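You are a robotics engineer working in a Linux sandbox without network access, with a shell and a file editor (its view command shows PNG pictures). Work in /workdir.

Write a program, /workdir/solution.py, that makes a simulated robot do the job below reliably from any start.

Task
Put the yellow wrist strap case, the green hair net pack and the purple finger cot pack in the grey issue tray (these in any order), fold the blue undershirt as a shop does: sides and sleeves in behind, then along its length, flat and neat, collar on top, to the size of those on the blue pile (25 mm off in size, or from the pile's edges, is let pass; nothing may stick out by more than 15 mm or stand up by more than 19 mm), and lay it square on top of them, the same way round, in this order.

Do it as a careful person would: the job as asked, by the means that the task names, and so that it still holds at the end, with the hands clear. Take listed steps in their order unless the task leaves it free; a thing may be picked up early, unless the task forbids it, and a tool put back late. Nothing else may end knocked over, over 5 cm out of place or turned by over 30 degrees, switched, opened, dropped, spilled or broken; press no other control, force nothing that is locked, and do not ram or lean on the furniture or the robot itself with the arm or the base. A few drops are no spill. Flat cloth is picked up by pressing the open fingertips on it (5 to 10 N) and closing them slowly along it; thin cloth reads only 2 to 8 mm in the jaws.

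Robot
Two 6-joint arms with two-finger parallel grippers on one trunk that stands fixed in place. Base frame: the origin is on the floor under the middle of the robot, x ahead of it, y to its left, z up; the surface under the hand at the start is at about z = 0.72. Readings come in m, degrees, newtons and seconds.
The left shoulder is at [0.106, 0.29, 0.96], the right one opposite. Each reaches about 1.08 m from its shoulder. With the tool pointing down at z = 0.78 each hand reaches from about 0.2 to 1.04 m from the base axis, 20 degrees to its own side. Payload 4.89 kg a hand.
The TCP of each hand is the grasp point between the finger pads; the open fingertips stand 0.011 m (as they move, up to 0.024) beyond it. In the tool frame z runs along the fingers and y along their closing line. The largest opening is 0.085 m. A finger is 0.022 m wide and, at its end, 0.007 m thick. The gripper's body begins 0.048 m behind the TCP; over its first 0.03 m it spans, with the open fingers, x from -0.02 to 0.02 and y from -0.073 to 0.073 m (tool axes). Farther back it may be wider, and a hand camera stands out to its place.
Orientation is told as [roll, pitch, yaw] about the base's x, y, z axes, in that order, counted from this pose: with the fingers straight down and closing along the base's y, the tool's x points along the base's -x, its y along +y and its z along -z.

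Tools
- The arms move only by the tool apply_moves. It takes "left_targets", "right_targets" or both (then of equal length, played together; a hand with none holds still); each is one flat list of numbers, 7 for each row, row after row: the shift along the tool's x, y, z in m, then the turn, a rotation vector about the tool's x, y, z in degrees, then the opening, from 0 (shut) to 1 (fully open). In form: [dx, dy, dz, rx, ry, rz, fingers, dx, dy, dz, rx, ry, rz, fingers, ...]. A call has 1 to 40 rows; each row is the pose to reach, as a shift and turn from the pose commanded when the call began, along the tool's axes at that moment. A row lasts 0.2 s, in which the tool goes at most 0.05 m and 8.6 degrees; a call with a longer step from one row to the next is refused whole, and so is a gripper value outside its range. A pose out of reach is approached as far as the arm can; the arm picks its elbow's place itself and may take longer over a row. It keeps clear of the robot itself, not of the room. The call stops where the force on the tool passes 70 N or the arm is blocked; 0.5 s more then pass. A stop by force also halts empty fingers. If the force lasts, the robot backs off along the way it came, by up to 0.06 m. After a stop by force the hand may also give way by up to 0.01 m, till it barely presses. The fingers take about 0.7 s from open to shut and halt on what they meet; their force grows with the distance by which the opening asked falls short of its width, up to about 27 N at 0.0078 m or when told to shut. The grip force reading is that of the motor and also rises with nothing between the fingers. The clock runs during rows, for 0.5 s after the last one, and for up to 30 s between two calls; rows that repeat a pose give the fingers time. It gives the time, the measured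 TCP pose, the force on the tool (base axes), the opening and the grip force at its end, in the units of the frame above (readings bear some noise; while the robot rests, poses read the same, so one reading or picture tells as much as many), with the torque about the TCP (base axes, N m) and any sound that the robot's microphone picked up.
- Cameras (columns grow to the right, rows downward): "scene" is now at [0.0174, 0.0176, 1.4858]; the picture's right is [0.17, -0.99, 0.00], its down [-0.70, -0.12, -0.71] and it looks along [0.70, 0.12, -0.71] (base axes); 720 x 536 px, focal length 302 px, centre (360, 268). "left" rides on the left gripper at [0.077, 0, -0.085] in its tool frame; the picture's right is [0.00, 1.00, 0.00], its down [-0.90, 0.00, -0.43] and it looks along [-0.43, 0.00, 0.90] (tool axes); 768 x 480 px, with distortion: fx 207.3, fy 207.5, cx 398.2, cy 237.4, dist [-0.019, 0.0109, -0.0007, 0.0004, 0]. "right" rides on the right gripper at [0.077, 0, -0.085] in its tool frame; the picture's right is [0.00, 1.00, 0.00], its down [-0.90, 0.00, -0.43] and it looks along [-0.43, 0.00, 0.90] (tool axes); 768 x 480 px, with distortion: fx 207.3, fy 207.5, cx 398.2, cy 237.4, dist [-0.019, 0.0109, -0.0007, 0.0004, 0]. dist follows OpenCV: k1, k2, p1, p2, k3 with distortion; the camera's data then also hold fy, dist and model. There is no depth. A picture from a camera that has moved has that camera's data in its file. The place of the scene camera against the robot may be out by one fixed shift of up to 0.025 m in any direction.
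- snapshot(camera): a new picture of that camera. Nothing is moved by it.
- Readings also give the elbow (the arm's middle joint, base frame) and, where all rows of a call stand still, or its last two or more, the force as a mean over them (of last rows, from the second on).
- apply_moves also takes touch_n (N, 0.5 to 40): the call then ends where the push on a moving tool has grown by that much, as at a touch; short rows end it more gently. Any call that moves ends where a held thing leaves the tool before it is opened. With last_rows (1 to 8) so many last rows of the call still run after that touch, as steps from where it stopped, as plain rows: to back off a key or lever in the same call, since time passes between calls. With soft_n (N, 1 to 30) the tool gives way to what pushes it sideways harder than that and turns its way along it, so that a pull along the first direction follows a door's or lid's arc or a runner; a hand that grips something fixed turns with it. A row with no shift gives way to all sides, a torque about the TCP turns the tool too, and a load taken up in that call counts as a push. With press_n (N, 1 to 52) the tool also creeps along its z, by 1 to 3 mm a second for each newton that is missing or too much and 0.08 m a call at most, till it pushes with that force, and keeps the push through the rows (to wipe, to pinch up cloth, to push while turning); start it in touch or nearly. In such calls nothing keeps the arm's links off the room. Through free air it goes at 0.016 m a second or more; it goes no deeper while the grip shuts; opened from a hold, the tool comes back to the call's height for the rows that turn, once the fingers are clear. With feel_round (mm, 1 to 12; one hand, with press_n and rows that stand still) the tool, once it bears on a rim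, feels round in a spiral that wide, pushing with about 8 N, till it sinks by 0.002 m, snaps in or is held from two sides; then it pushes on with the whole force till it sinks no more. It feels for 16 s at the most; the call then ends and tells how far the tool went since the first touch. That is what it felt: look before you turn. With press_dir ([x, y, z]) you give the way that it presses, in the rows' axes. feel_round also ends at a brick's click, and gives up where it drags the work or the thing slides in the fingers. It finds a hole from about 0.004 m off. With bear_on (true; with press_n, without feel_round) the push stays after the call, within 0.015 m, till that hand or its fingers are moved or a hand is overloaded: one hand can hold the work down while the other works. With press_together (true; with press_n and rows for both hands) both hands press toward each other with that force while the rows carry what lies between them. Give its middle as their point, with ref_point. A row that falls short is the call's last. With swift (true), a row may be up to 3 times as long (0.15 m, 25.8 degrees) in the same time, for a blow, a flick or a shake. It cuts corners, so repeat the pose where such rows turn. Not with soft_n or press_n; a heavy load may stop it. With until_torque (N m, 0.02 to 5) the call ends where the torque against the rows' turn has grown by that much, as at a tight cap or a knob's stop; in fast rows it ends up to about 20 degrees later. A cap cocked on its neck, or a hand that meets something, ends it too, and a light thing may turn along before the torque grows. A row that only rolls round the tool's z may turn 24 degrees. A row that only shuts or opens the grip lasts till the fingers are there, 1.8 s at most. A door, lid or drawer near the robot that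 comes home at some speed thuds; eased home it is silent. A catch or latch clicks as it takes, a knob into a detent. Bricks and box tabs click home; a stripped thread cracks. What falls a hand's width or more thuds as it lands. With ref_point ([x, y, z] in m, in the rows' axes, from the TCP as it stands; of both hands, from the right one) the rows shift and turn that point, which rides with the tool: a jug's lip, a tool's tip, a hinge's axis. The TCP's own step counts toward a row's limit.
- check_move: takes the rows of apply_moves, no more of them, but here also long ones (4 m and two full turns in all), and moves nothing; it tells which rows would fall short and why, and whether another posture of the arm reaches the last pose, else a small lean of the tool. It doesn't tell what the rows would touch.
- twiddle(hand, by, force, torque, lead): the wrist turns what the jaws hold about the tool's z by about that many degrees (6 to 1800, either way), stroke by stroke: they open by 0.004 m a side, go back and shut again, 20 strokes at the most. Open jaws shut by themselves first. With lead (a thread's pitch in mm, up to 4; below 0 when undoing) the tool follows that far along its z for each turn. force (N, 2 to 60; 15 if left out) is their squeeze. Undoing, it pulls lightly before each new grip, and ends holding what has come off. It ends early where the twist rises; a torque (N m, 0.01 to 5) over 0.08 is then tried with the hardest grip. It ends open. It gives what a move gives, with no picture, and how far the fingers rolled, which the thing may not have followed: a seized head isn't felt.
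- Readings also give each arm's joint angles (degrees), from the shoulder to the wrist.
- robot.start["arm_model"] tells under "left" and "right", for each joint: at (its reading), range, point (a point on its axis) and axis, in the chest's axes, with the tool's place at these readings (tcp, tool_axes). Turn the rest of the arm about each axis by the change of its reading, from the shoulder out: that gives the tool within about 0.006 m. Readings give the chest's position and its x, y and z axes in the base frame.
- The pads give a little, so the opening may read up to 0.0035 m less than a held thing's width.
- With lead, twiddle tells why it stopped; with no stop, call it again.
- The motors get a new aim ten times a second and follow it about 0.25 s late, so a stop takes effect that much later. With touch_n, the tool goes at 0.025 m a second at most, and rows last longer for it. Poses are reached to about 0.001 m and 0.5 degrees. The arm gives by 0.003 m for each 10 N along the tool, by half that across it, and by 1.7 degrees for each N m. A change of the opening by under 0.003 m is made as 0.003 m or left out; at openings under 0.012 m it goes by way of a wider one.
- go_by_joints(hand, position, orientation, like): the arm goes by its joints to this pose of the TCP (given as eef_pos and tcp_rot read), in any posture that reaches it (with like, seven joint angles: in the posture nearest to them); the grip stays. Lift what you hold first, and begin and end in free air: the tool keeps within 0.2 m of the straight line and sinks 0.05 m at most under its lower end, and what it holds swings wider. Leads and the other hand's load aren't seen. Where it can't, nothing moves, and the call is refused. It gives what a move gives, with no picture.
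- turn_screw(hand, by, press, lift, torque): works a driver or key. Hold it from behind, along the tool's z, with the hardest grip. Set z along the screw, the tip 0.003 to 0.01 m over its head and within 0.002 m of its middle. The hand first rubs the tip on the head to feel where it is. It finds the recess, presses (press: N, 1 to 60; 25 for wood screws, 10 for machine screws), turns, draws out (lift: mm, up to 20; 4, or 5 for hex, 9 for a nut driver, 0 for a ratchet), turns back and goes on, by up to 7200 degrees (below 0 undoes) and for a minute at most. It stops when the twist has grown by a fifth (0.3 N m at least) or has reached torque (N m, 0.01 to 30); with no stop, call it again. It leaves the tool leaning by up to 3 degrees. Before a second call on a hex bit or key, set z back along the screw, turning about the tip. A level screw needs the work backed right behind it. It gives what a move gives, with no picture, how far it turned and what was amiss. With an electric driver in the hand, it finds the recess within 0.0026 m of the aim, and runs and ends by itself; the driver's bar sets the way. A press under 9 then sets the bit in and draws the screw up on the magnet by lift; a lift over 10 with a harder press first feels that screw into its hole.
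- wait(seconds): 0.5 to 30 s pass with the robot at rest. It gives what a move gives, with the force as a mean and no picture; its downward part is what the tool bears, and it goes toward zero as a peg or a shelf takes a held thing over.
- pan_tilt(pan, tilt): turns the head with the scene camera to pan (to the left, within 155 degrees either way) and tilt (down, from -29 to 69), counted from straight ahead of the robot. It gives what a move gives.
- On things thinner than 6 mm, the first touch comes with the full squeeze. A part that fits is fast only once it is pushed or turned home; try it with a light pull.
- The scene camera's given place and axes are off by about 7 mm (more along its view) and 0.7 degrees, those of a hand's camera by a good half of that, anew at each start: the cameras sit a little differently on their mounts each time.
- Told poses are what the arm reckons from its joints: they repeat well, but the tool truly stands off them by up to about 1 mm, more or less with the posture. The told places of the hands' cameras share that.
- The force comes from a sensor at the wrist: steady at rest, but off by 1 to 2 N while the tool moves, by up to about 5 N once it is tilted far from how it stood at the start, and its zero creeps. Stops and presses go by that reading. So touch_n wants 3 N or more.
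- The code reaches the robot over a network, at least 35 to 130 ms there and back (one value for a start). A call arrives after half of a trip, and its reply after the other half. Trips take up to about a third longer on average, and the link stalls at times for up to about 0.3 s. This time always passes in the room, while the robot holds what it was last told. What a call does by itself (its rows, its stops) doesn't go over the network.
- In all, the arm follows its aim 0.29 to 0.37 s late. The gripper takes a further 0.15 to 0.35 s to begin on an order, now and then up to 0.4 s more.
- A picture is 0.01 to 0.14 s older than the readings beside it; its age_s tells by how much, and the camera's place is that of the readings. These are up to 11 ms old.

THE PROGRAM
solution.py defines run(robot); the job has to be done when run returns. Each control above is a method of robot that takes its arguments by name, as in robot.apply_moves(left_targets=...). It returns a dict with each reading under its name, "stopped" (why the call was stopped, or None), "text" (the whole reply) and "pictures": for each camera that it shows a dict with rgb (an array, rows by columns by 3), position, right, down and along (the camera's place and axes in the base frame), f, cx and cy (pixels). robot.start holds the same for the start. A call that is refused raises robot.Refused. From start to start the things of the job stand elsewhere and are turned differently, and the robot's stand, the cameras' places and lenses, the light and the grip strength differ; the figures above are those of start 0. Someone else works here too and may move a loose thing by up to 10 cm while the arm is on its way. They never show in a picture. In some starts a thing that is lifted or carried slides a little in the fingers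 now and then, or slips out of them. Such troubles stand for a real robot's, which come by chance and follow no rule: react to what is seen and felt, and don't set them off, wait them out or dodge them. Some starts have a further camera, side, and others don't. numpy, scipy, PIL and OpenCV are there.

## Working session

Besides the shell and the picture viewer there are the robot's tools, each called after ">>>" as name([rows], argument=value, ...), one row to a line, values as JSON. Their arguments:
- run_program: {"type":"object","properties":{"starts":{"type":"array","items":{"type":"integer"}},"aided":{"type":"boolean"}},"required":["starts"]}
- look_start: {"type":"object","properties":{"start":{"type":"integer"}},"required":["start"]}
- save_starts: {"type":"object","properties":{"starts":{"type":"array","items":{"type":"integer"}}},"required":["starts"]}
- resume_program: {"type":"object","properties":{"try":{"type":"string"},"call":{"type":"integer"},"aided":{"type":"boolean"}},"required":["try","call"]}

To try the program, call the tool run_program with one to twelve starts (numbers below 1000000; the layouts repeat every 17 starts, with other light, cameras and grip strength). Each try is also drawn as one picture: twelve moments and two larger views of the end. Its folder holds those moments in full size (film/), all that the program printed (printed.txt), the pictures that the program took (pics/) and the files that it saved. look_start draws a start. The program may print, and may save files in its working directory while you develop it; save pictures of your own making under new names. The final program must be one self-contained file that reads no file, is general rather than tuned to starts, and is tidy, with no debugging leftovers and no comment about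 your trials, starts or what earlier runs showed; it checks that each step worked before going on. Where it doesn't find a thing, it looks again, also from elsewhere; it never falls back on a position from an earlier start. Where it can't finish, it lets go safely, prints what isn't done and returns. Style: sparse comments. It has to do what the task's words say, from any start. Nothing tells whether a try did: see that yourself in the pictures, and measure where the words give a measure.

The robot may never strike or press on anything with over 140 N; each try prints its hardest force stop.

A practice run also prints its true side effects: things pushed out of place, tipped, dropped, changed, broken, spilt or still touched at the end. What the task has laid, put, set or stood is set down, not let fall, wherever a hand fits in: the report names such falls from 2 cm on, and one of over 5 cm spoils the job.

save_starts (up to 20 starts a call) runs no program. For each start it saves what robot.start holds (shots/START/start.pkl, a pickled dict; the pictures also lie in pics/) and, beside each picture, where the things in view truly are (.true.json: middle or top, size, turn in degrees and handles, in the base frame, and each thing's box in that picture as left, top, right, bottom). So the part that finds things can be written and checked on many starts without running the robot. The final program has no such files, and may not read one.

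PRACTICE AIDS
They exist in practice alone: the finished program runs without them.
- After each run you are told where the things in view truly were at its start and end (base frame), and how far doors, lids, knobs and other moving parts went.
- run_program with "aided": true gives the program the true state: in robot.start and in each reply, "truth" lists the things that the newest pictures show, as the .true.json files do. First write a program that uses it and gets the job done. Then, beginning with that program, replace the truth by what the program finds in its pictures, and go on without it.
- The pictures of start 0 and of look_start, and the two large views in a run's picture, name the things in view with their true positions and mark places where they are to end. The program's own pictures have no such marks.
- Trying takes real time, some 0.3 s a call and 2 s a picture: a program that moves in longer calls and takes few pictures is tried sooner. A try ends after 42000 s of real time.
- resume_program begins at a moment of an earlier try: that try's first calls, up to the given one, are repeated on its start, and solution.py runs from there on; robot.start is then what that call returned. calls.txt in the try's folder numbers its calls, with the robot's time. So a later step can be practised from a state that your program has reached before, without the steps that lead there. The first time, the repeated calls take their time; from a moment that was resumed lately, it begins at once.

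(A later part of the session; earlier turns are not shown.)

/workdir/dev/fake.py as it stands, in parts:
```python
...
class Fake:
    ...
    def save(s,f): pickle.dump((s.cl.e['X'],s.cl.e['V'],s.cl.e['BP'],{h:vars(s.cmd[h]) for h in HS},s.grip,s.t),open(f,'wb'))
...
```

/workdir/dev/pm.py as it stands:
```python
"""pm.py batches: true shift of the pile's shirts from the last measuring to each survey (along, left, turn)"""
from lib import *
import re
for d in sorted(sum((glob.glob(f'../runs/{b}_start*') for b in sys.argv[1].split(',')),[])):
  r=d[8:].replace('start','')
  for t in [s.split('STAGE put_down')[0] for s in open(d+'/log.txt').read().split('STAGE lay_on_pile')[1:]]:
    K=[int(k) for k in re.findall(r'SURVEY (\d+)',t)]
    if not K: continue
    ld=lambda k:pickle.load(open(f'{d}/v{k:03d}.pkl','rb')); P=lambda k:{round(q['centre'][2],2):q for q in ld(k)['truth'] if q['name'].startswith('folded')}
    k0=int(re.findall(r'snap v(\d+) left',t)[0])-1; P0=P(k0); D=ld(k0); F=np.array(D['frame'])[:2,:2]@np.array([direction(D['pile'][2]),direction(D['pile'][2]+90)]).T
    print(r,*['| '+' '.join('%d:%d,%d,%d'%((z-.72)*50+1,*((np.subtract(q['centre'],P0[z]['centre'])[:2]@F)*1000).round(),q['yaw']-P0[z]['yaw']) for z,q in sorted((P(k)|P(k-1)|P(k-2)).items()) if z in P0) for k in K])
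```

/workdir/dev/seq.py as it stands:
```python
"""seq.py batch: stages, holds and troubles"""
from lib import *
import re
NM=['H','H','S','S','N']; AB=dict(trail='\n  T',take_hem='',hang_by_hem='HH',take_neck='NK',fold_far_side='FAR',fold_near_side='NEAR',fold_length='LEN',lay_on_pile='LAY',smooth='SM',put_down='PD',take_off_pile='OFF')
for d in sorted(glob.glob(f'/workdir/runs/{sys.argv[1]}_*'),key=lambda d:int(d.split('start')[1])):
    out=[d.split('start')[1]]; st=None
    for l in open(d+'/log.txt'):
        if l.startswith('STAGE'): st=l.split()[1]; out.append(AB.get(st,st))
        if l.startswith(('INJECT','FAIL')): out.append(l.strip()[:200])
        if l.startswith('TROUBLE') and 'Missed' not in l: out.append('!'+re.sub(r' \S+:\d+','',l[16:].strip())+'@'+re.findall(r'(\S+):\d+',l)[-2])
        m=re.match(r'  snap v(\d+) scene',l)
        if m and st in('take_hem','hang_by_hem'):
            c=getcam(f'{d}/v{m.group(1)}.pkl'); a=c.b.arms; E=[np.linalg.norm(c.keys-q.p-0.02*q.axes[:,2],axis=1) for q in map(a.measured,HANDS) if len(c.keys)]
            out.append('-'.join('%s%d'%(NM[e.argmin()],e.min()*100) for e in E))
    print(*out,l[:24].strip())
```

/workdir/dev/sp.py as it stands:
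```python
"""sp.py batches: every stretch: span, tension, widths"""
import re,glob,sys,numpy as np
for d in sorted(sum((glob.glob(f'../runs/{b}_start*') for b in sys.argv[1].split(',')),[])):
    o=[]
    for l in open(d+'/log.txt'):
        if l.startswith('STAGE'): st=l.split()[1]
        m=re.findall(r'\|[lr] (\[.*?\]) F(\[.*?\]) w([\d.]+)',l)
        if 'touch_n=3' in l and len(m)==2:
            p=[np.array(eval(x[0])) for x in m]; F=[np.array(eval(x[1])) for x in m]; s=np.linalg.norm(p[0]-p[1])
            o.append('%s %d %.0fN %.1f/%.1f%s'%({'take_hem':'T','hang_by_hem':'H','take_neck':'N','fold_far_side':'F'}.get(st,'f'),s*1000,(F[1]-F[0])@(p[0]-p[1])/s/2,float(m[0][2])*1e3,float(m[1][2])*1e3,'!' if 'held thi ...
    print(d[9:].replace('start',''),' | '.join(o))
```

```bash
cd /workdir/dev && python seq.py 071; python sp.py 071; python ln.py 071; python sk.py 071; python pm.py 071
```

```text
136 
  T  S3-S1 HH NK FAR NEAR LEN LAY SM !the folded shirt hangs over the pile's edge@g PD #132 [2858s t=364.7] 2 |
137 
  T  S2-S1 HH NK FAR NEAR LEN LAY SM !the folded shirt hangs over the pile's edge@g PD #129 [2941s t=346.2] 2 |
138 !the packs cannot be got into the tray@stow_packs #89 [154s t=169.5] 5 |l
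139 
  T  S2-S1 HH NK FAR NEAR LEN LAY !hem and shoulders do not come up together@attempt PD #147 [3065s t=398.6] 2 |
140 
  T  S4-S0 HH NK FAR NEAR LEN LAY SM !the folded shirt is not of the pile's size@g PD #135 [3070s t=404.1] 2 |
141 
  T  S3-S1 HH NK FAR NEAR LEN LAY !hem and shoulders do not come up together@attempt PD #116 [2875s t=315.7] 2 |
142 
  T  S1-S3 HH NK FAR NEAR LEN LAY SM #140 [3324s t=406.4] 2 |
143 
  T  S2-S3 HH NK FAR NEAR LEN LAY SM !the folded shirt is not of the pile's size@g PD #136 [3072s t=367.8] 2 |
144 
  T  S2-S2 HH NK FAR NEAR LEN LAY SM #135 [3169s t=375.8] 2 |
145 
  T  S1-S1 HH NK FAR !the hem is rolled up@attempt PD #89 [1853s t=225.4] 2 |l
146 
  T  S3-S2 HH NK FAR NEAR LEN LAY !hem and shoulders do not come up together@attempt PD #122 [2944s t=346.9] 2 |
147 
  T  S2-S1 HH NK FAR NEAR LEN LAY SM #127 [3076s t=362.4] 2 |
71_136 T 645 2N 6.7/4.0 | H 488 2N 2.4/3.6 | N 681 2N 3.2/3.6 | F 635 3N 4.8/4.3
71_137 T 659 2N 6.1/3.7 | H 477 2N 3.7/2.7 | N 667 2N 2.7/2.7 | F 639 3N 6.5/4.4
71_138 
71_139 T 650 2N 6.9/4.0 | H 474 2N 3.6/3.3 | N 662 2N 2.6/3.3 | F 639 3N 5.0/5.3
71_140 T 628 2N 3.8/3.8 | H 471 1N 3.2/3.2 | N 653 1N 3.5/3.2 | F 628 3N 3.5/4.9
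71_141 T 655 2N 6.8/4.0 | H 487 3N 3.7/2.8 | N 663 1N 3.7/2.8 | F 647 3N 6.8/4.7
71_142 T 630 1N 6.6/3.2 | H 473 2N 2.4/2.4 | N 664 1N 3.2/2.4 | F 633 2N 3.8/4.6
71_143 T 646 1N 6.0/3.3 | H 473 1N 2.1/3.3 | N 673 2N 3.6/2.7 | F 630 2N 3.9/5.7
71_144 T 635 2N 6.1/5.2 | H 494 2N 2.3/3.2 | N 675 2N 3.5/3.2 | F 642 2N 4.3/5.2
71_145 T 648 2N 6.8/4.0 | H 471 2N 3.2/2.5 | N 655 2N 2.9/2.5 | F 599 3N 4.4/7.2
71_146 T 651 2N 4.6/2.1 | H 449 2N 5.6/3.2 | N 654 2N 4.6/3.2 | F 638 3N 4.6/5.3
71_147 T 628 2N 6.0/6.5 | H 503 2N 1.5/2.7 | N 684 2N 3.6/2.7 | F 640 2N 4.4/4.4
071_136  329 315 313 275 289 | 309 312 301 281 280 | -162,-127 -149, 154  150,-132  152, 149  154,  14 | -18 12,-41
071_137  334 317 321 268 278 | 296 304 269 272 275 | -170,-115 -112, 151  133,-138  157, 136  156,  16 |   0 22,-42
071_140  339 327 328 276 269 | 315 318 298 274 277 | -162,-125 -135, 147  156,-143  162, 134  166,   4 |  -2 27,-42
071_142  336 323 325 271 270 | 326 305 326 270 291 | -163,-152 -176, 117  142,-151  149, 140  156,   8 |   2 33,-37
071_143  319 299 310 283 278 | 307 326 303 281 269 | -162,-135 -155, 146  164,-135  148, 134  149,   8 |   0 22,-43
071_144  331 322 317 274 267 | 323 315 313 273 290 | -155,-150 -163, 123  159,-151  150, 139  164,  10 | -18 26,-38
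071_147  331 316 316 275 278 | 317 309 303 271 290 | -155,-138 -151, 134  154,-148  152, 142  164,   5 |  18 32,-43
         331 317 319 275 276 | 313 313 302 275 282 | -161,-135 -149, 139  151,-143  153, 139  158,   9 |  -3 25,-41
           6   8   6   4   7 |   9   7  16   4   8 |    5,  12   19,  13   10,   7    5,   5    6,   4 |  11 7,3
neck-fold, right, left side, fold width, shoulder width (table | pile) | near R, near L, far R, far L, neck | pile
071_136      0.8   -5.8   -5.5   -1.7  -17.9   11.9   13.2    8.6  -13.5   -2.1 -155.6  151.1  351.7  289.1
071_137      2.7  -13.0  -17.4   -1.6   -0.1   22.5   17.7   -1.1  -57.8  -23.8 -141.1  144.9  358.6  281.5
071_140      1.3   -5.7   -4.5    1.0   -2.2   26.8   11.8   -2.9  -20.4   -8.5 -145.8  159.0  354.9  289.3
071_142      1.3   -6.7  -10.6   -1.4    1.8   33.4  -15.0   -2.9   20.4   -0.1 -169.9  136.7  355.2  272.0
071_143      1.3   -8.5  -10.2   -1.9   -0.3   21.7    8.7   -5.5  -11.4   12.5 -156.8  156.3  346.1  280.1
071_144     -0.2   -0.3   -5.3   -1.4  -18.0   26.1  -11.0    0.2    2.5   16.6 -162.4  146.2  351.1  276.6
071_147     -1.5    2.5   -3.0   -5.4   17.6   32.3   -1.9   -1.4   -5.9    8.3 -154.8  152.1  355.8  282.7
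          angle   seen   true  shoff    yaw      x  nearY   farY  nearS   farS  nearX   farX    len    wid
mean        0.81  -5.37  -8.09  -1.78  -2.72  24.96   3.36  -0.72 -12.31   0.40-155.18 149.49 353.36 281.63
sd          1.24   4.75   4.63   1.73  11.38   6.74  11.79   4.15  22.24  12.76   8.94   7.01   3.80   5.82
r6          0.51  -0.57  -0.29   0.23  -0.07  -0.68   1.00   0.21  -0.86  -0.61   0.87   0.59   0.06   0.78
r7         -0.13   0.12   0.25  -0.05  -0.58  -0.67   0.21   1.00  -0.07  -0.12   0.01  -0.07   0.06   0.45
r8         -0.55   0.58   0.53  -0.13  -0.03   0.43  -0.86  -0.07   1.00   0.73  -0.94  -0.29  -0.36  -0.50
r9         -0.71   0.70   0.60  -0.34  -0.09   0.18  -0.61  -0.12   0.73   1.00  -0.69   0.12  -0.72  -0.33
r10         0.39  -0.40  -0.27   0.17   0.13  -0.33   0.87   0.01  -0.94  -0.69   1.00   0.52   0.39   0.68
071_136 | 1:0,0,0 2:0,0,0 3:1,0,0
071_137 | 1:0,0,0 2:0,0,0 3:0,0,0
071_140 | 1:0,0,0 2:0,0,0 3:0,0,0 | 1:0,0,0 2:0,0,0 3:0,0,0 | 1:0,0,0 2:0,0,0 3:1,0,0 | 1:0,0,0 2:0,0,0 3:1,0,0 | 1:0,0,0 2:0,0,0 3:1,0,0
071_142 | 1:1,0,0 2:1,0,0 3:5,-1,-1 | 1:1,0,0 2:1,0,0 3:5,-1,-1 | 1:1,0,0 2:1,0,0 3:5,-1,-1 | 1:1,0,0 2:1,0,0 3:5,-1,-1 | 1:1,0,0 2:1,0,0 3:5,-1,-1
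071_143 | 1:0,0,0 2:0,0,0 3:4,-1,-1 | 1:0,0,0 2:0,0,0 3:4,-1,-1 | 1:0,0,0 2:1,0,0 3:4,-1,-1 | 1:0,0,0 2:1,0,0 3:4,-1,-1
071_144 | 1:0,0,0 2:0,0,0 3:0,0,0 | 1:0,0,0 2:0,0,0 3:1,0,0 | 1:0,0,0 2:0,0,0 3:1,0,0 | 1:0,0,0 2:0,0,0 3:1,0,0
071_147 | 1:0,0,0 2:0,0,0 3:0,0,0 | 1:0,0,0 2:0,0,0 3:0,0,0 | 1:0,0,0 2:0,0,0 3:0,0,0 | 1:0,0,0 2:0,0,0 3:0,0,0 | 1:0,0,0 2:0,0,0 3:0,0,0
```

```bash
cd /workdir/dev && python fin.py $(ls ../runs | grep 071_ | sed 's/start//' | paste -sd,) 0 -1 | cut -c1-12,38-; grep -v STATE ../runs/071_start138/printed.txt | cut -c1-200 | head -40
```

```text
071_136 57 o[[-7, 6], [-13, 13]] [[-1, 12], [-6, 25]] true [[-9, -4], [-19, 18]] 1.1s
071_136 57 o[[-7, 6], [-13, 13]] [[-1, 12], [-6, 25]] true [[-9, -4], [-19, 18]] 1.0s
071_137 53 o[[-10, 4], [-11, 14]] [[3, 10], [-2, 24]] true [[0, 3], [-13, 16]] 1.0s
071_137 53 o[[-10, 4], [-11, 14]] [[3, 10], [-2, 24]] true [[0, 3], [-13, 16]] 1.0s
071_140 51 o[[-18, 9], [-4, 1]] [[-4, 12], [2, 15]] true [[-14, 4], [-7, 14]] 1.0s
071_140 63 o[[-15, 10], [0, 2]] [[-5, 14], [6, 14]] true [[-8, 8], [-8, 12]] 1.0s
071_142 53 o[[5, 7], [-15, -1]] [[12, 14], [-2, 2]] true [[10, 14], [-33, 4]] 1.0s
071_142 65 o[[2, 7], [-12, 2]] [[9, 17], [3, 6]] true [[6, 17], [-21, 5]] 1.0s
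071_143 52 o[[-18, 3], [-12, 11]] [[-4, 10], [-2, 16]] true [[-9, 0], [-9, 16]] 1.0s
071_143 61 o[[-15, 6], [-12, 10]] [[-3, 11], [-2, 15]] true [[-9, -1], [-8, 10]] 1.0s
071_144 51 o[[-4, 7], [-7, 4]] [[3, 14], [-1, 8]] true [[-8, 12], [-17, 7]] 1.0s
071_144 60 o[[-7, 5], [-4, 4]] [[-1, 17], [4, 9]] true [[-9, 15], [-12, 3]] 1.0s
071_147 50 o[[-8, 7], [-13, -3]] [[1, 13], [-4, 8]] true [[-12, 3], [-14, 0]] 1.0s
071_147 62 o[[-9, 8], [0, 2]] [[-3, 14], [5, 11]] true [[-15, 13], [-16, 6]] 1.0s
wall 15:46:28
Not done: the packs into the tray, and so the undershirt too (the packs cannot be got into the tray).
```

View /workdir/runs/071_start138/film.png

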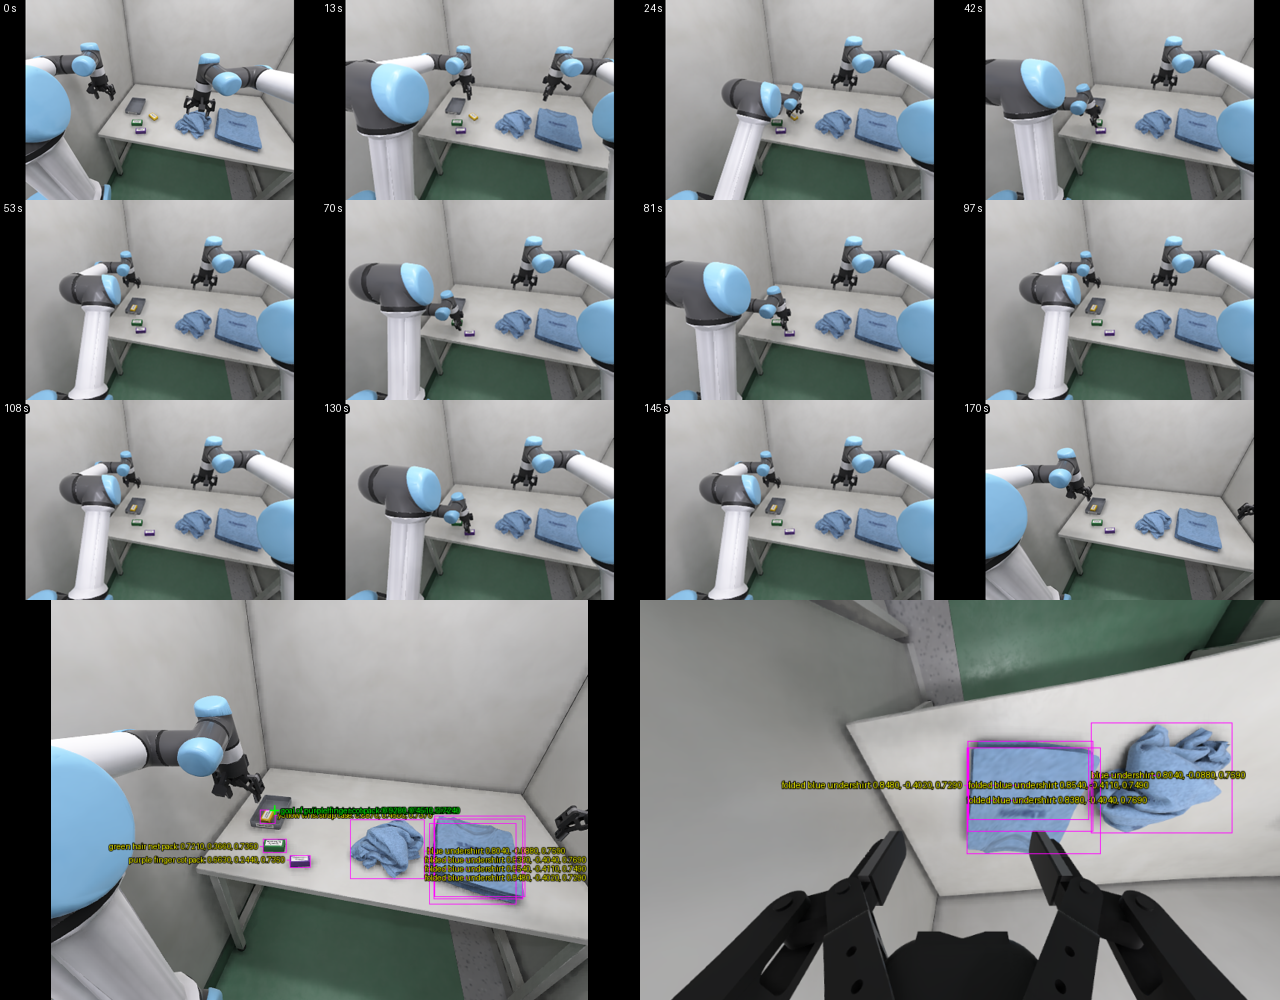

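```bash
cd /workdir && cat parts/d_bench.py; ls runs/071_start138/pics | tr '\n' ' ' | sed 's/[0-9a-z_]*\.json//g' | cut -c1-900
```

```text
# ---------------------------------------------------------------- the bench

EYE = np.array([0.077, 0.0, -0.085])
LOOK_LEANS = (10, -5, 20, 30, 40, 50)
TRAY_LEANS = (0, 15, 28, 38, 46)


class Bench:
    """Finds the table, the tray and the pile, and points the cameras."""

    def __init__(self, robot):
        self.robot, self.arms = robot, Arms(robot)
        self.mount = {h: [Camera(self.arms, h, robot.start["pictures"][h]).mount_error()] for h in HANDS}
        self.left_end = self.tray = self.pile = None

    def look(self, name, **window):
        picture = self.robot.snapshot(camera=name)["pictures"][name]
        return View(Camera(self.arms, name, picture, *self.mount.get(name, ())), **window)

    def calibrate(self, hand, xy, height=0.4):
        """Finds the tilt of a hand's camera from two pictures of one place, taken a third of a turn apart."""
        arms, maps = self.arms, []
        turns = [tool(arms.bearing(hand, xy) + spin) for spin in (-60, 60)]
        poses = [Pose(at(xy, height) - axes @ EYE, axes, JAW) for axes in turns]
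        if not all(arms.reaches(hand, pose) for pose in poses):
            return
        for pose in poses:
            arms.settle({hand: pose})
            view = self.look(hand, x=xy[0] + SPAN * 0.18, y=xy[1] + SPAN * 0.18, step=0.001)
            maps.append(np.float32(ndimage.gaussian_laplace(view.light, 3) * ~grown(~view.seen, 12)))
        moved = (np.array(cv2.minMaxLoc(cv2.matchTemplate(maps[0], maps[1][25:-25, 25:-25], cv2.TM_CCORR))[3]) - 25) / 1000
        error = turns[1][:, :2] @ np.linalg.solve((turns[0] - turns[1])[:2, :2], moved)
        spin, camera = np.cross(UP, error) / pose.p[2], view.camera
        self.mount[hand] = [self.mount[hand][0] + camera.axes @ np.cross(spin, camera.eye - pose.p), camera.axes @ spin]

    def vantage(self, hand, xy, height=0.44, leans=LOOK_LEANS, other=None):
        """A pose from which the hand's camera has xy in the part of its picture that is free of fingers."""
        arms = self.arms
        for lean in leans:
            for yaw in (0, arms.bearing(hand, xy)):
                axes = tool(yaw, lean)
                eye = at(xy - direction(yaw) * height * math.tan(math.radians(lean + 10)), height)
                pose = Pose(eye - axes @ EYE, axes, JAW)
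                if arms.reaches(hand, pose) and arms.gap({hand: pose, OTHER[hand]: other or arms.pose(OTHER[hand])}, False) > 0.018:
                    return pose
        raise Trouble(f"the {hand} camera cannot be brought to look at {np.round(xy, 2)}")

    def look_at(self, hand, xy, height=0.44, leans=LOOK_LEANS, alone=False, **window):
        """Looks with a hand's camera; with `alone`, the other hand goes out of the way."""
        goals = {OTHER[hand]: self.resting(OTHER[hand])} if alone else {}
        goals[hand] = self.vantage(hand, np.array(xy), height, leans, goals.get(OTHER[hand]))
        self.arms.settle(goals)
        return self.look(hand, **window)

    def resting(self, hand):
        base = self.arms.base[hand][:2]
        way = np.array([0.1, self.left_end - (0.25 if hand == "left" else 1.15)]) - base
        xy = base + unit(way) * np.clip(norm(way), 0.45, 0.55)
        return Pose(at(xy, 0.33), tool(heading(way), 10), JAW)

    def find_table(self):
        arms = self.arms
        for name in ("right", "left", "scene"):
            view = self.look(name, x=(-0.1, 1.1), y=(-0.9, 0.7))
            strength, angle, depth = find_edge(view, np.arange(-70, 70, 0.5))
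            if strength > 12:
                break
        else:
            raise Trouble("the table's edge is not to be seen")
        arms.set_frame(arms.origin + at(direction(angle) * depth, 0), turn(UP, angle))
        self.find_ends(("right", "scene", "left"), (0.3, 0.9))

    def find_ends(self, names, y):
        strength, _, offset = max(find_edge(self.look(name, x=(0.0, 0.6), y=y), [-90]) for name in names)
        if strength < 3:
            raise Trouble("the table's left end is not to be seen")
        self.left_end, self.arms.walls = -offset, WALL_GAP * SPAN - offset - [TABLE_WIDTH, 0]

    def find_pile(self):
        arms = self.arms
        arms.travel({"left": self.resting("left")})
        for xy in ([0.3, self.left_end - 1.0], [0.4, self.left_end - 1.1], [0.35, self.left_end - 0.8]):
            pile = find_pile(self.look_at("right", xy, 0.55), 0.05)
            if pile:
                break
        else:
            raise Trouble("the pile is not to be seen")
        axes = tool(arms.bearing("right", pile.xy))
        arms.travel({"right": Pose(at(pile.point(-0.05, 0), 0.12), axes, 0.03)})
        arms.play()
        arms.move("right", by=-0.09 * UP, speed=0.2)
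        arms.play(touch_n=3)
        pile.height = arms.measured("right").p[2] - tip_drop(axes, 0.03)
        arms.move("right", by=0.06 * UP)
        self.pile = pile
        self.calibrate("right", pile.point(-0.1, 0.07))
        self.calibrate("left", np.array([min(0.1, arms.base["left"][0] + 0.75), self.left_end - 0.29]))
        self.find_ends(["left"], self.left_end + SPAN * 0.08)
        self.measure_pile()

    def measure_pile(self):
        for height in (0.44, 0.55):
            pile = find_pile(self.look_at("right", self.pile.xy + [0.06, 0], height, alone=True), self.pile.height, self.pile)
            if pile:
                self.pile = pile
                return
        raise Trouble("the pile cannot be measured")


# ---------------------------------------------------------------- packs

class Packs:
    """Puts the three packs in the tray."""

    def __init__(self, bench):
        self.bench, self.arms = bench, bench.arms
        self.area = np.array([0.28, bench.left_end - 0.27])
        self.hand = min(HANDS, key=lambda h: norm(self.area - self.arms.base[h][:2]))
        self.found, self.home = {}, None

    def take_stock(self):
        """Finds the tray and the packs that are not in it, or that lie in the way of the others there."""
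        bench, tray, stowed, astray, self.found = self.bench, None, set(), {}, {}
        for offset, height in (([0, 0], 0.46), ([0.15, 0], 0.36), ([-0.1, 0], 0.33), ([0.05, -0.15], 0.4)):
            view = bench.look_at(self.hand, self.area + offset, height, y=(bench.left_end - 0.8, bench.left_end))
            tray = find_tray(view) or tray
            for colour in set(PACKS) - stowed:
                if tray and (view.mask(colour) & (tray.outside(view.before(view.grid, 0.03)) < -0.008)).sum() > 60:
                    stowed.add(colour)
                pack = find_pack(view, colour)
                if pack and tray and tray.outside(pack.corners()).max() > 0.01:
                    self.found[colour] = pack
                elif pack and tray and norm(pack.xy - self.slot(colour, tray)) > 0.015:
                    astray[colour] = pack
            missing = [colour + " pack" for colour in PACKS if colour not in stowed | set(self.found)]
            if not missing:
                bench.tray, self.found = tray, self.found and (astray or self.found)
                return
        raise Trouble("not to be seen: " + (", ".join(missing) if tray else "the tray"))

    def stow(self):
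        bench, other = self.bench, OTHER[self.hand]
        self.arms.travel({other: bench.vantage(other, self.area - [0, 0.45]) if other == "right" else bench.resting(other)})
        tray_near = False
        for _ in range(14):
            self.take_stock()
            if not self.found:
                return
            self.measure_tray()
            ready = [colour for colour in self.found if self.plan(colour)]
            if ready:
                self.carry(max(ready, key=self.room))
            elif tray_near:
                colour = max(self.found, key=lambda colour: self.found[colour].xy[1])
                self.nudge(colour, self.area - [0.1, 0] - self.found[colour].xy)
            tray_near = not ready and not tray_near and self.bring_tray_near()
        raise Trouble("the packs cannot be got into the tray")

    def room(self, colour):
        """Free space for the fingers beside a pack."""
        pack = self.found[colour]
        others = [box for name, box in self.found.items() if name != colour]
        sides = [pack.point(a, b) for a in SPAN * 0.015 for b in SPAN * pack.width / 2]
        return min(np.abs(box.outside(sides)).min() for box in others + [self.bench.tray])

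    def slot(self, colour, tray):
        """The widest pack lies in the tray's near half, the others side by side behind it."""
        return tray.point(*{"yellow": (-0.048, 0.005), "green": (0.046, 0.0262), "purple": (0.047, -0.0312)}[colour])

    @staticmethod
    def hold(xy, yaw, lean, width, cant=0.0):
        axes = turn(at(direction(yaw), 0), cant) @ tool(yaw, lean)
        return Pose(at(xy, 0.019 + abs(cant) / 4000) - 0.012 * axes[:, 2], axes, width)

    def within_reach(self, pose):
        return all(self.arms.reaches(self.hand, pose.but(by=UP * z)) for z in (-0.01, 0.1))

    def plan(self, colour):
        """The grip's yaw and cant at the pack, its yaw at the tray and its lean; None if there is none."""
        pack, tray = self.found[colour], self.bench.tray
        for cant, lean in itertools.product((0, 12, -12), (0, 12, -12, 22, -25, -35)):
            options = []
            for pick, place in itertools.product((pack.yaw, pack.yaw + 180), (tray.yaw, tray.yaw + 180)):
                poses = [self.hold(pack.xy, pick, lean, JAW, cant), self.hold(self.slot(colour, tray), place, lean, JAW)]
                rolls = [self.arms.roll(self.hand, pose) for pose in poses]
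                if all(map(self.within_reach, poses)):
                    options.append((abs(rolls[0] - rolls[1]) + abs(rolls[0]) / 2, pick, cant, place, lean))
            if options:
                return min(options)[1:]
        return None

    def pick(self, colour):
        arms, hand = self.arms, self.hand
        for _ in range(3):
            pack, plan = self.found[colour], self.plan(colour)
            if not plan:
                return None
            yaw, cant, place, lean = plan
            pose = self.hold(pack.xy, yaw, lean, JAW, cant)
            arms.settle({hand: pose.but(by=-0.085 * pose.axes[:, 2])})
            view = self.bench.look(hand, x=pack.xy[0] + SPAN * 0.17, y=pack.xy[1] + SPAN * 0.17, step=0.001)
            seen = find_pack(view, colour)
            if not seen:
                return None
            self.found[colour] = seen
            if norm(seen.xy - pack.xy) < 0.015 and abs(wrap(seen.yaw - yaw, 180)) < 12:
                break
        else:
            return None
        opening = min(JAW, seen.width + 2 * np.clip(self.room(colour) - 0.014, 0.005, 0.012))
        pose = self.hold(seen.xy, yaw + wrap(seen.yaw - yaw, 180), lean, opening, cant)
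        arms.go({hand: pose.but(by=0.028 * UP)}, 0.2, rows=3)
        arms.play()
        arms.go({hand: pose}, 0.2)
        if arms.play(touch_n=6):
            arms.move(hand, by=0.05 * UP)
            return self.nudge(colour)
        arms.move(hand, width=seen.width - 0.004)
        arms.move(hand, rows=1)
        arms.play()
        return (place, lean) if arms.squeezes(hand) else self.let_go(opening)

    def let_go(self, opening):
        self.arms.move(self.hand, width=opening)
        self.arms.move(self.hand, rows=1)
        self.arms.move(self.hand, by=0.06 * UP, speed=0.15)
        self.arms.play()

    def carry(self, colour):
        arms, hand, bench = self.arms, self.hand, self.bench
        grip = self.pick(colour)
        if not grip:
            return
        origin, opening = arms.pose(hand), arms.width(hand) + 0.007
        goal = self.hold(self.slot(colour, bench.tray), *grip, origin.width).but(by=TRAY_FLOOR * UP)
        arms.move(hand, by=0.046 * UP, speed=0.15)
        for place in (goal, origin):
            arms.move(hand, rows=1)
            arms.go({hand: place.but(at(place.p, origin.p[2] + 0.046))}, 0.24)
            if arms.play() or not arms.squeezes(hand):
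                break
            if place is goal and self.tray_moved():
                continue
            arms.move(hand, by=at(-self.slide(colour, place), 0))
            arms.move(hand, at(arms.pose(hand).p, place.p[2] + 0.005), speed=0.2)
            if not arms.play(touch_n=3):
                arms.move(hand, by=-0.005 * UP)
                break
            if place is origin or arms.pose(hand).p[2] < place.p[2] + 0.02:
                arms.move(hand, by=-0.003 * UP)
                break
            arms.move(hand, at(place.p, origin.p[2] + 0.046))
        self.let_go(opening)

    def slide(self, colour, place):
        """How far the pack that hangs over its place has slid in the fingers."""
        pack, xy, along = self.found[colour], (place.p + 0.012 * place.axes[:, 2])[:2], unit(place.axes[:2, 0])
        view = self.bench.look(self.hand, x=xy[0] + SPAN * 0.1, y=xy[1] + SPAN * 0.1, step=0.001, floor=0.046)
        seen = view.grid[opened(view.mask(colour), 2)] @ along
        due = Box(*xy, heading(along), pack.length, pack.width, PACK_HEIGHT).shadow(view.eye) @ along
        return along * (np.clip(seen.max() - due.max(), -0.03, 0.03) if len(seen) else 0.0)

    def nudge(self, colour, way=None):
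        """Slides a pack that the fingers cannot get around, with their tips on its top."""
        arms, hand, pack, tray = self.arms, self.hand, self.found[colour], self.bench.tray
        others = [box for box in (*self.found.values(), tray) if box is not pack]
        if tray.outside(pack.xy) < 0:
            way = self.slot(colour, tray) - pack.xy
        elif way is None:
            way = pack.xy - min(others, key=lambda box: box.outside(pack.xy)).xy
        poses = [self.hold(pack.xy, arms.bearing(hand, pack.xy), lean, 0.012) for lean in (0, 15, 30)]
        pose = next((pose for pose in poses if arms.reaches(hand, pose.but(by=0.1 * UP))), poses[-1])
        arms.travel({hand: pose.but(by=0.07 * UP)})
        arms.play()
        arms.go({hand: pose.but(by=0.01 * UP)}, 0.2)
        if arms.play(touch_n=3):
            arms.move(hand, by=-0.001 * UP)
            arms.move(hand, by=at(unit(way) * min(norm(way), 0.03), 0), speed=0.05)
        arms.move(hand, by=0.05 * UP)

    def tray_moved(self):
        """Whether the other hand's camera sees bare table where the tray's floor should be."""
        tray = self.bench.tray
        view = self.bench.look(OTHER[self.hand], y=(tray.xy[1] - 0.6, tray.xy[1] + 0.2))
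        bare = opened(view.seen & (view.light > 0.8), 10)
        return (bare & (tray.outside(view.grid) < -0.005)).sum() * view.step ** 2 > 0.0015

    def rim(self, tray, lean):
        """The fingers astride the tray's right wall."""
        axes = tool(tray.yaw, lean)
        return Pose(at(tray.point(0.034 - tray.length / 2, 0.0015 - tray.width / 2), 0.012 + tip_drop(axes, 0)), axes, 0.028)

    def lean_for(self, *trays, leans=TRAY_LEANS):
        return next((lean for lean in leans
                     if all(self.arms.reaches(self.hand, self.rim(tray, lean).but(by=z * UP))
                            for tray in trays for z in (0, 0.06))), None)

    def bring_tray_near(self):
        tray = self.bench.tray
        spots = sorted(itertools.product(np.arange(0.3, 0.55, 0.01), self.bench.left_end - np.arange(0.14, 0.35, 0.02)),
                       key=lambda xy: norm(xy - tray.xy))
        for place in (tray.placed(xy, self.arms.bearing(self.hand, xy)) for xy in spots):
            clear = all(place.outside(pack.corners()).min() > 0.03 for pack in self.found.values())
            slots = [self.slot(colour, place) + 0.015 for colour in PACKS]
            if clear and all(self.within_reach(self.hold(xy, place.yaw, 22, JAW)) for xy in slots):
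                return self.move_tray(place)
        return False

    def parking(self):
        """A place for the tray that leaves the table's front part to the shirt."""
        tray = self.bench.tray
        places = (tray.placed([x, self.bench.left_end - 0.15], 0) for x in np.arange(0.66, tray.xy[0], -0.01))
        return next((place for place in places if self.lean_for(tray, place, leans=TRAY_LEANS[:-1]) is not None), tray)

    def measure_tray(self):
        bench, xy = self.bench, self.bench.tray.xy
        view = bench.look_at(self.hand, xy, 0.3, x=(0.1, 0.79), y=xy[1] + SPAN * 0.25)
        bench.tray = find_tray(view) or bench.tray
        return view

    def move_tray(self, goal):
        arms, hand, bench = self.arms, self.hand, self.bench
        for _ in range(5):
            case, tray = find_pack(self.measure_tray(), "yellow"), bench.tray
            lean = self.lean_for(tray, goal)
            if lean is None or norm(tray.xy - goal.xy) < 0.015 and abs(tray.yaw - goal.yaw) < 8:
                break
            if case and (tray.xy - case.xy) @ direction(tray.yaw + 90) > 0.014:
                self.found = {"yellow": case}
                self.nudge("yellow")
            pose = self.rim(tray, lean)
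            arms.travel({hand: pose.but(by=0.06 * UP)})
            arms.go({hand: pose.but(by=0.03 * UP)}, 0.2)
            arms.play()
            arms.go({hand: pose}, 0.2)
            if not arms.play(touch_n=5):
                arms.move(hand, width=0.0)
                arms.play()
            if 0.0008 < arms.width(hand) < 0.008:
                arms.go({hand: self.rim(goal, lean).but(width=0.0, by=0.001 * UP)}, 0.12)
                self.home, bench.tray = self.home or tray, goal
            self.let_go(pose.width)
        return norm(bench.tray.xy - goal.xy) < 0.03
 000_left.png  000_right.png  000_scene.png  001_right.png  002_right.png  003_scene.png  004_left.png  006_right.png  011_right.png  013_right.png  016_left.png  018_left.png  019_left.png  021_right.png  024_left.png  026_left.png  028_left.png  035_right.png  036_left.png  041_left.png  043_left.png  046_left.png  053_left.png  056_left.png  058_left.png  066_left.png  068_left.png  070_left.png  078_left.png  080_left.png  083_left.png  085_left.png  087_left.png  090_left.png  097_left.png  100_left.png  102_left.png  104_left.png  107_left.png  109_left.png  111_left.png  114_left.png  116_left.png  123_left.png  125_left.png  128_left.png  130_left.png  132_left.png  134_left.png  142_left.png  144_left.png  146_left.png  148_left.png  151_left.png  153_left.png  160_left.png  162_left.png  164_left.png 
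```

```bash
cd /workdir && sed -n 36,100p runs/071_start138/calls.txt | cut -c1-230; cat parts/g_run.py; grep -n "def squeezes" -A8 parts/a_core.py; grep -n "def find_pack" -A32 parts/b_see.py
```

```text
36 40.2 s apply_moves
37 40.3 s snapshot
38 42.1 s apply_moves
39 42.2 s snapshot
40 43.6 s apply_moves
41 45.4 s apply_moves
42 47.8 s apply_moves
43 49.5 s apply_moves
44 51.4 s apply_moves
45 51.4 s snapshot
46 53.1 s apply_moves
47 53.2 s snapshot
48 55.1 s apply_moves
49 55.2 s snapshot
50 56.6 s apply_moves
51 58.4 s apply_moves
52 60.9 s apply_moves
53 63.0 s apply_moves
54 64.7 s apply_moves
55 64.8 s snapshot
56 66.5 s apply_moves
57 66.5 s snapshot
58 68.4 s apply_moves
59 68.4 s snapshot
60 69.8 s apply_moves
61 71.6 s apply_moves
62 73.3 s apply_moves
63 75.3 s apply_moves
64 77.0 s apply_moves
65 77.1 s snapshot
66 78.8 s apply_moves
67 78.8 s snapshot
68 80.7 s apply_moves
69 80.7 s snapshot
70 82.5 s apply_moves
71 82.5 s snapshot
72 84.2 s apply_moves
73 84.3 s snapshot
74 86.1 s apply_moves
75 86.2 s snapshot
76 87.5 s apply_moves
77 89.6 s apply_moves
78 91.3 s apply_moves
79 93.4 s apply_moves
80 95.0 s apply_moves
81 95.1 s snapshot
82 97.0 s apply_moves
83 97.0 s snapshot
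84 99.0 s apply_moves
85 99.0 s snapshot
86 100.8 s apply_moves
87 100.8 s snapshot
88 102.5 s apply_moves
89 102.6 s snapshot
90 104.6 s apply_moves
91 104.6 s snapshot
92 106.4 s apply_moves
93 106.5 s snapshot
94 108.2 s apply_moves
95 108.2 s snapshot
96 110.0 s apply_moves
97 110.1 s snapshot
98 111.4 s apply_moves
99 113.2 s apply_moves
100 115.6 s apply_moves


# ---------------------------------------------------------------- the job

class Job:
    def __init__(self, robot):
        self.robot, self.bench, self.packs = robot, Bench(robot), None

    def attempt(self, step, what):
        try:
            step()
            self.bench.arms.play()
            return True
        except (Trouble, self.robot.Refused) as trouble:
            print(f"Not done: {what} ({trouble}).")
            self.bench.arms.clear()
            return False

    def stow_packs(self):
        self.bench.find_table()
        self.bench.find_pile()
        self.packs = Packs(self.bench)
        self.packs.stow()

    def move_tray(self, place):
        if place and not self.packs.move_tray(place):
            raise Trouble("the tray does not follow the hand")
        self.withdraw()

    def withdraw(self):
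        """Sets down what a hand still holds, and takes both hands away."""
        arms = self.bench.arms
        for hand in HANDS:
            if arms.squeezes(hand):
                with contextlib.suppress(Trouble):
                    arms.move(hand, at(arms.pose(hand).p, 0.03), speed=0.2)
                    arms.play(touch_n=4)
                arms.move(hand, width=arms.width(hand) + 0.01)
                arms.play()
        for hand in HANDS:
            arms.move(hand, by=max(0.0, 0.15 - arms.pose(hand).p[2]) * UP)
        arms.travel({hand: self.bench.resting(hand) for hand in HANDS})

    def do_shirt(self):
        shirt, what = Shirt(self.bench), "the undershirt folded and laid on the pile"
        if not self.attempt(shirt.check_reach, what):
            return
        self.attempt(lambda: self.move_tray(self.packs.parking()), "the tray out of the undershirt's way")
        if not self.attempt(shirt.fold_and_lay, what):
            self.attempt(shirt.put_down, "the undershirt back on the table")
        self.attempt(shirt.push_pile_home, "the pile back in its place")
        self.attempt(lambda: self.move_tray(self.packs.home), "the tray back in its place")

    def do(self):
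        if self.attempt(self.stow_packs, "the packs into the tray, and so the undershirt too"):
            self.do_shirt()
        if self.bench.left_end:
            self.attempt(self.withdraw, "the hands back at rest")


def run(robot):
    Job(robot).do()
149:    def squeezes(self, hand):
150-        return self.reading[hand + "_finger_force"] > 4 and self.width(hand) > self.pose(hand).width + 0.0003
151-
152-    def force(self, hand):
153-        return self.reading[hand + "_wrist_force"] @ self.frame
154-
155-    def pose(self, hand):
156-        return self.queue[hand][-1] if self.queue[hand] else self.sent[hand]
157-
229:def find_pack(view, colour):
230-    mask = view.mask(colour) & (view.grid[..., 0] > (0.007 if colour == "green" else -0.05))
231-    for blob in blobs(grown(mask, 2), 0.0008 / view.step ** 2)[:3]:
232-        box, misfit = view.fit_box(blob & mask, PACK_HEIGHT)
233-        if misfit < 0.004 and 0.055 < box.length < 0.11 and 0.018 < box.width < 0.068:
234-            return box
235-    return None
236-
237-
238-def find_tray(view):
239-    table = cv2.medianBlur(np.uint8(np.where(view.seen & (view.grid[..., 0] > 0), view.light, 1).clip(0, 2) * 120), 151)
240-    dark = view.seen & (view.light * 120 < 0.6 * table) & (view.grid[..., 0] > 0.01)
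241-    for colour in HUES:
242-        dark &= ~grown(opened(view.mask(colour), 2), 8 if colour == "blue" else 2) & ~view.mask(colour)
243-    dark = opened(dark, 1)
244-    for blob in blobs(grown(dark, 3), 1500)[:5]:
245-        box, misfit = view.fit_box(blob & dark, TRAY_HEIGHT)
246-        if misfit < 0.006 and 0.17 < box.length < 0.26 and 0.11 < box.width < 0.18:
247-            return view.sharpen(box, np.log(np.minimum(view.rgb.max(axis=2), 0.85)), 0.02)
248-    return None
249-
250-
251-def find_pile(view, height, near=None):
252-    """The pile's top shirt, headed toward its collar."""
253-    blue = view.mask("blue") & (not near or view.covered_by(near, 0.03))
254-    fits = [view.fit_box(grown(blob, 4) & blue, height) for blob in blobs(opened(ndimage.binary_fill_holes(blue), 8), 10000)]
255-    box, misfit = min(fits + [(None, math.inf)], key=lambda fit: fit[1])
256-    if misfit > 0.004:
257-        return None
258-    rough = np.abs(ndimage.gaussian_laplace(view.light, 1.5))
259-    patch = np.mgrid[0.012:0.06:0.002, -0.06:0.06:0.002].reshape(2, -1).T
260-    ends = np.array([[box.point(end * (box.length / 2 - a), b) for a, b in patch] for end in (1, -1)])
261-    marks = view.sample(rough, view.behind(ends, height)).mean(axis=1)
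```

```bash
cd /workdir && python -c "
from PIL import Image
n=['046','058','070','080','085','090']
im=Image.new('RGB',(768*2,480*3))
for i,k in enumerate(n): im.paste(Image.open(f'runs/071_start138/pics/{k}_left.png'),(768*(i%2),480*(i//2)))
im.save('dev/v/a.png')"
```

```text
Traceback (most recent call last):
  File "<string>", line 6, in <module>
    im.save('dev/v/a.png')
    ~~~~~~~^^^^^^^^^^^^^^^
FileNotFoundError: [Errno 2] No such file or directory: 'dev/v/a.png'
```

View /workdir/dev/v/a.png

```text
The path /workdir/dev/v/a.png does not exist. Please provide a valid path.
```

```bash
cd /workdir && ls -d v dev/v 2>/dev/null; python -c "
from PIL import Image
n=['046','058','070','087','090','116']
im=Image.new('RGB',(768*2,480*3))
for i,k in enumerate(n): im.paste(Image.open(f'runs/071_start138/pics/{k}_left.png'),(768*(i%2),480*(i//2)))
im.save('v/a.png')"
```

```text
v
```

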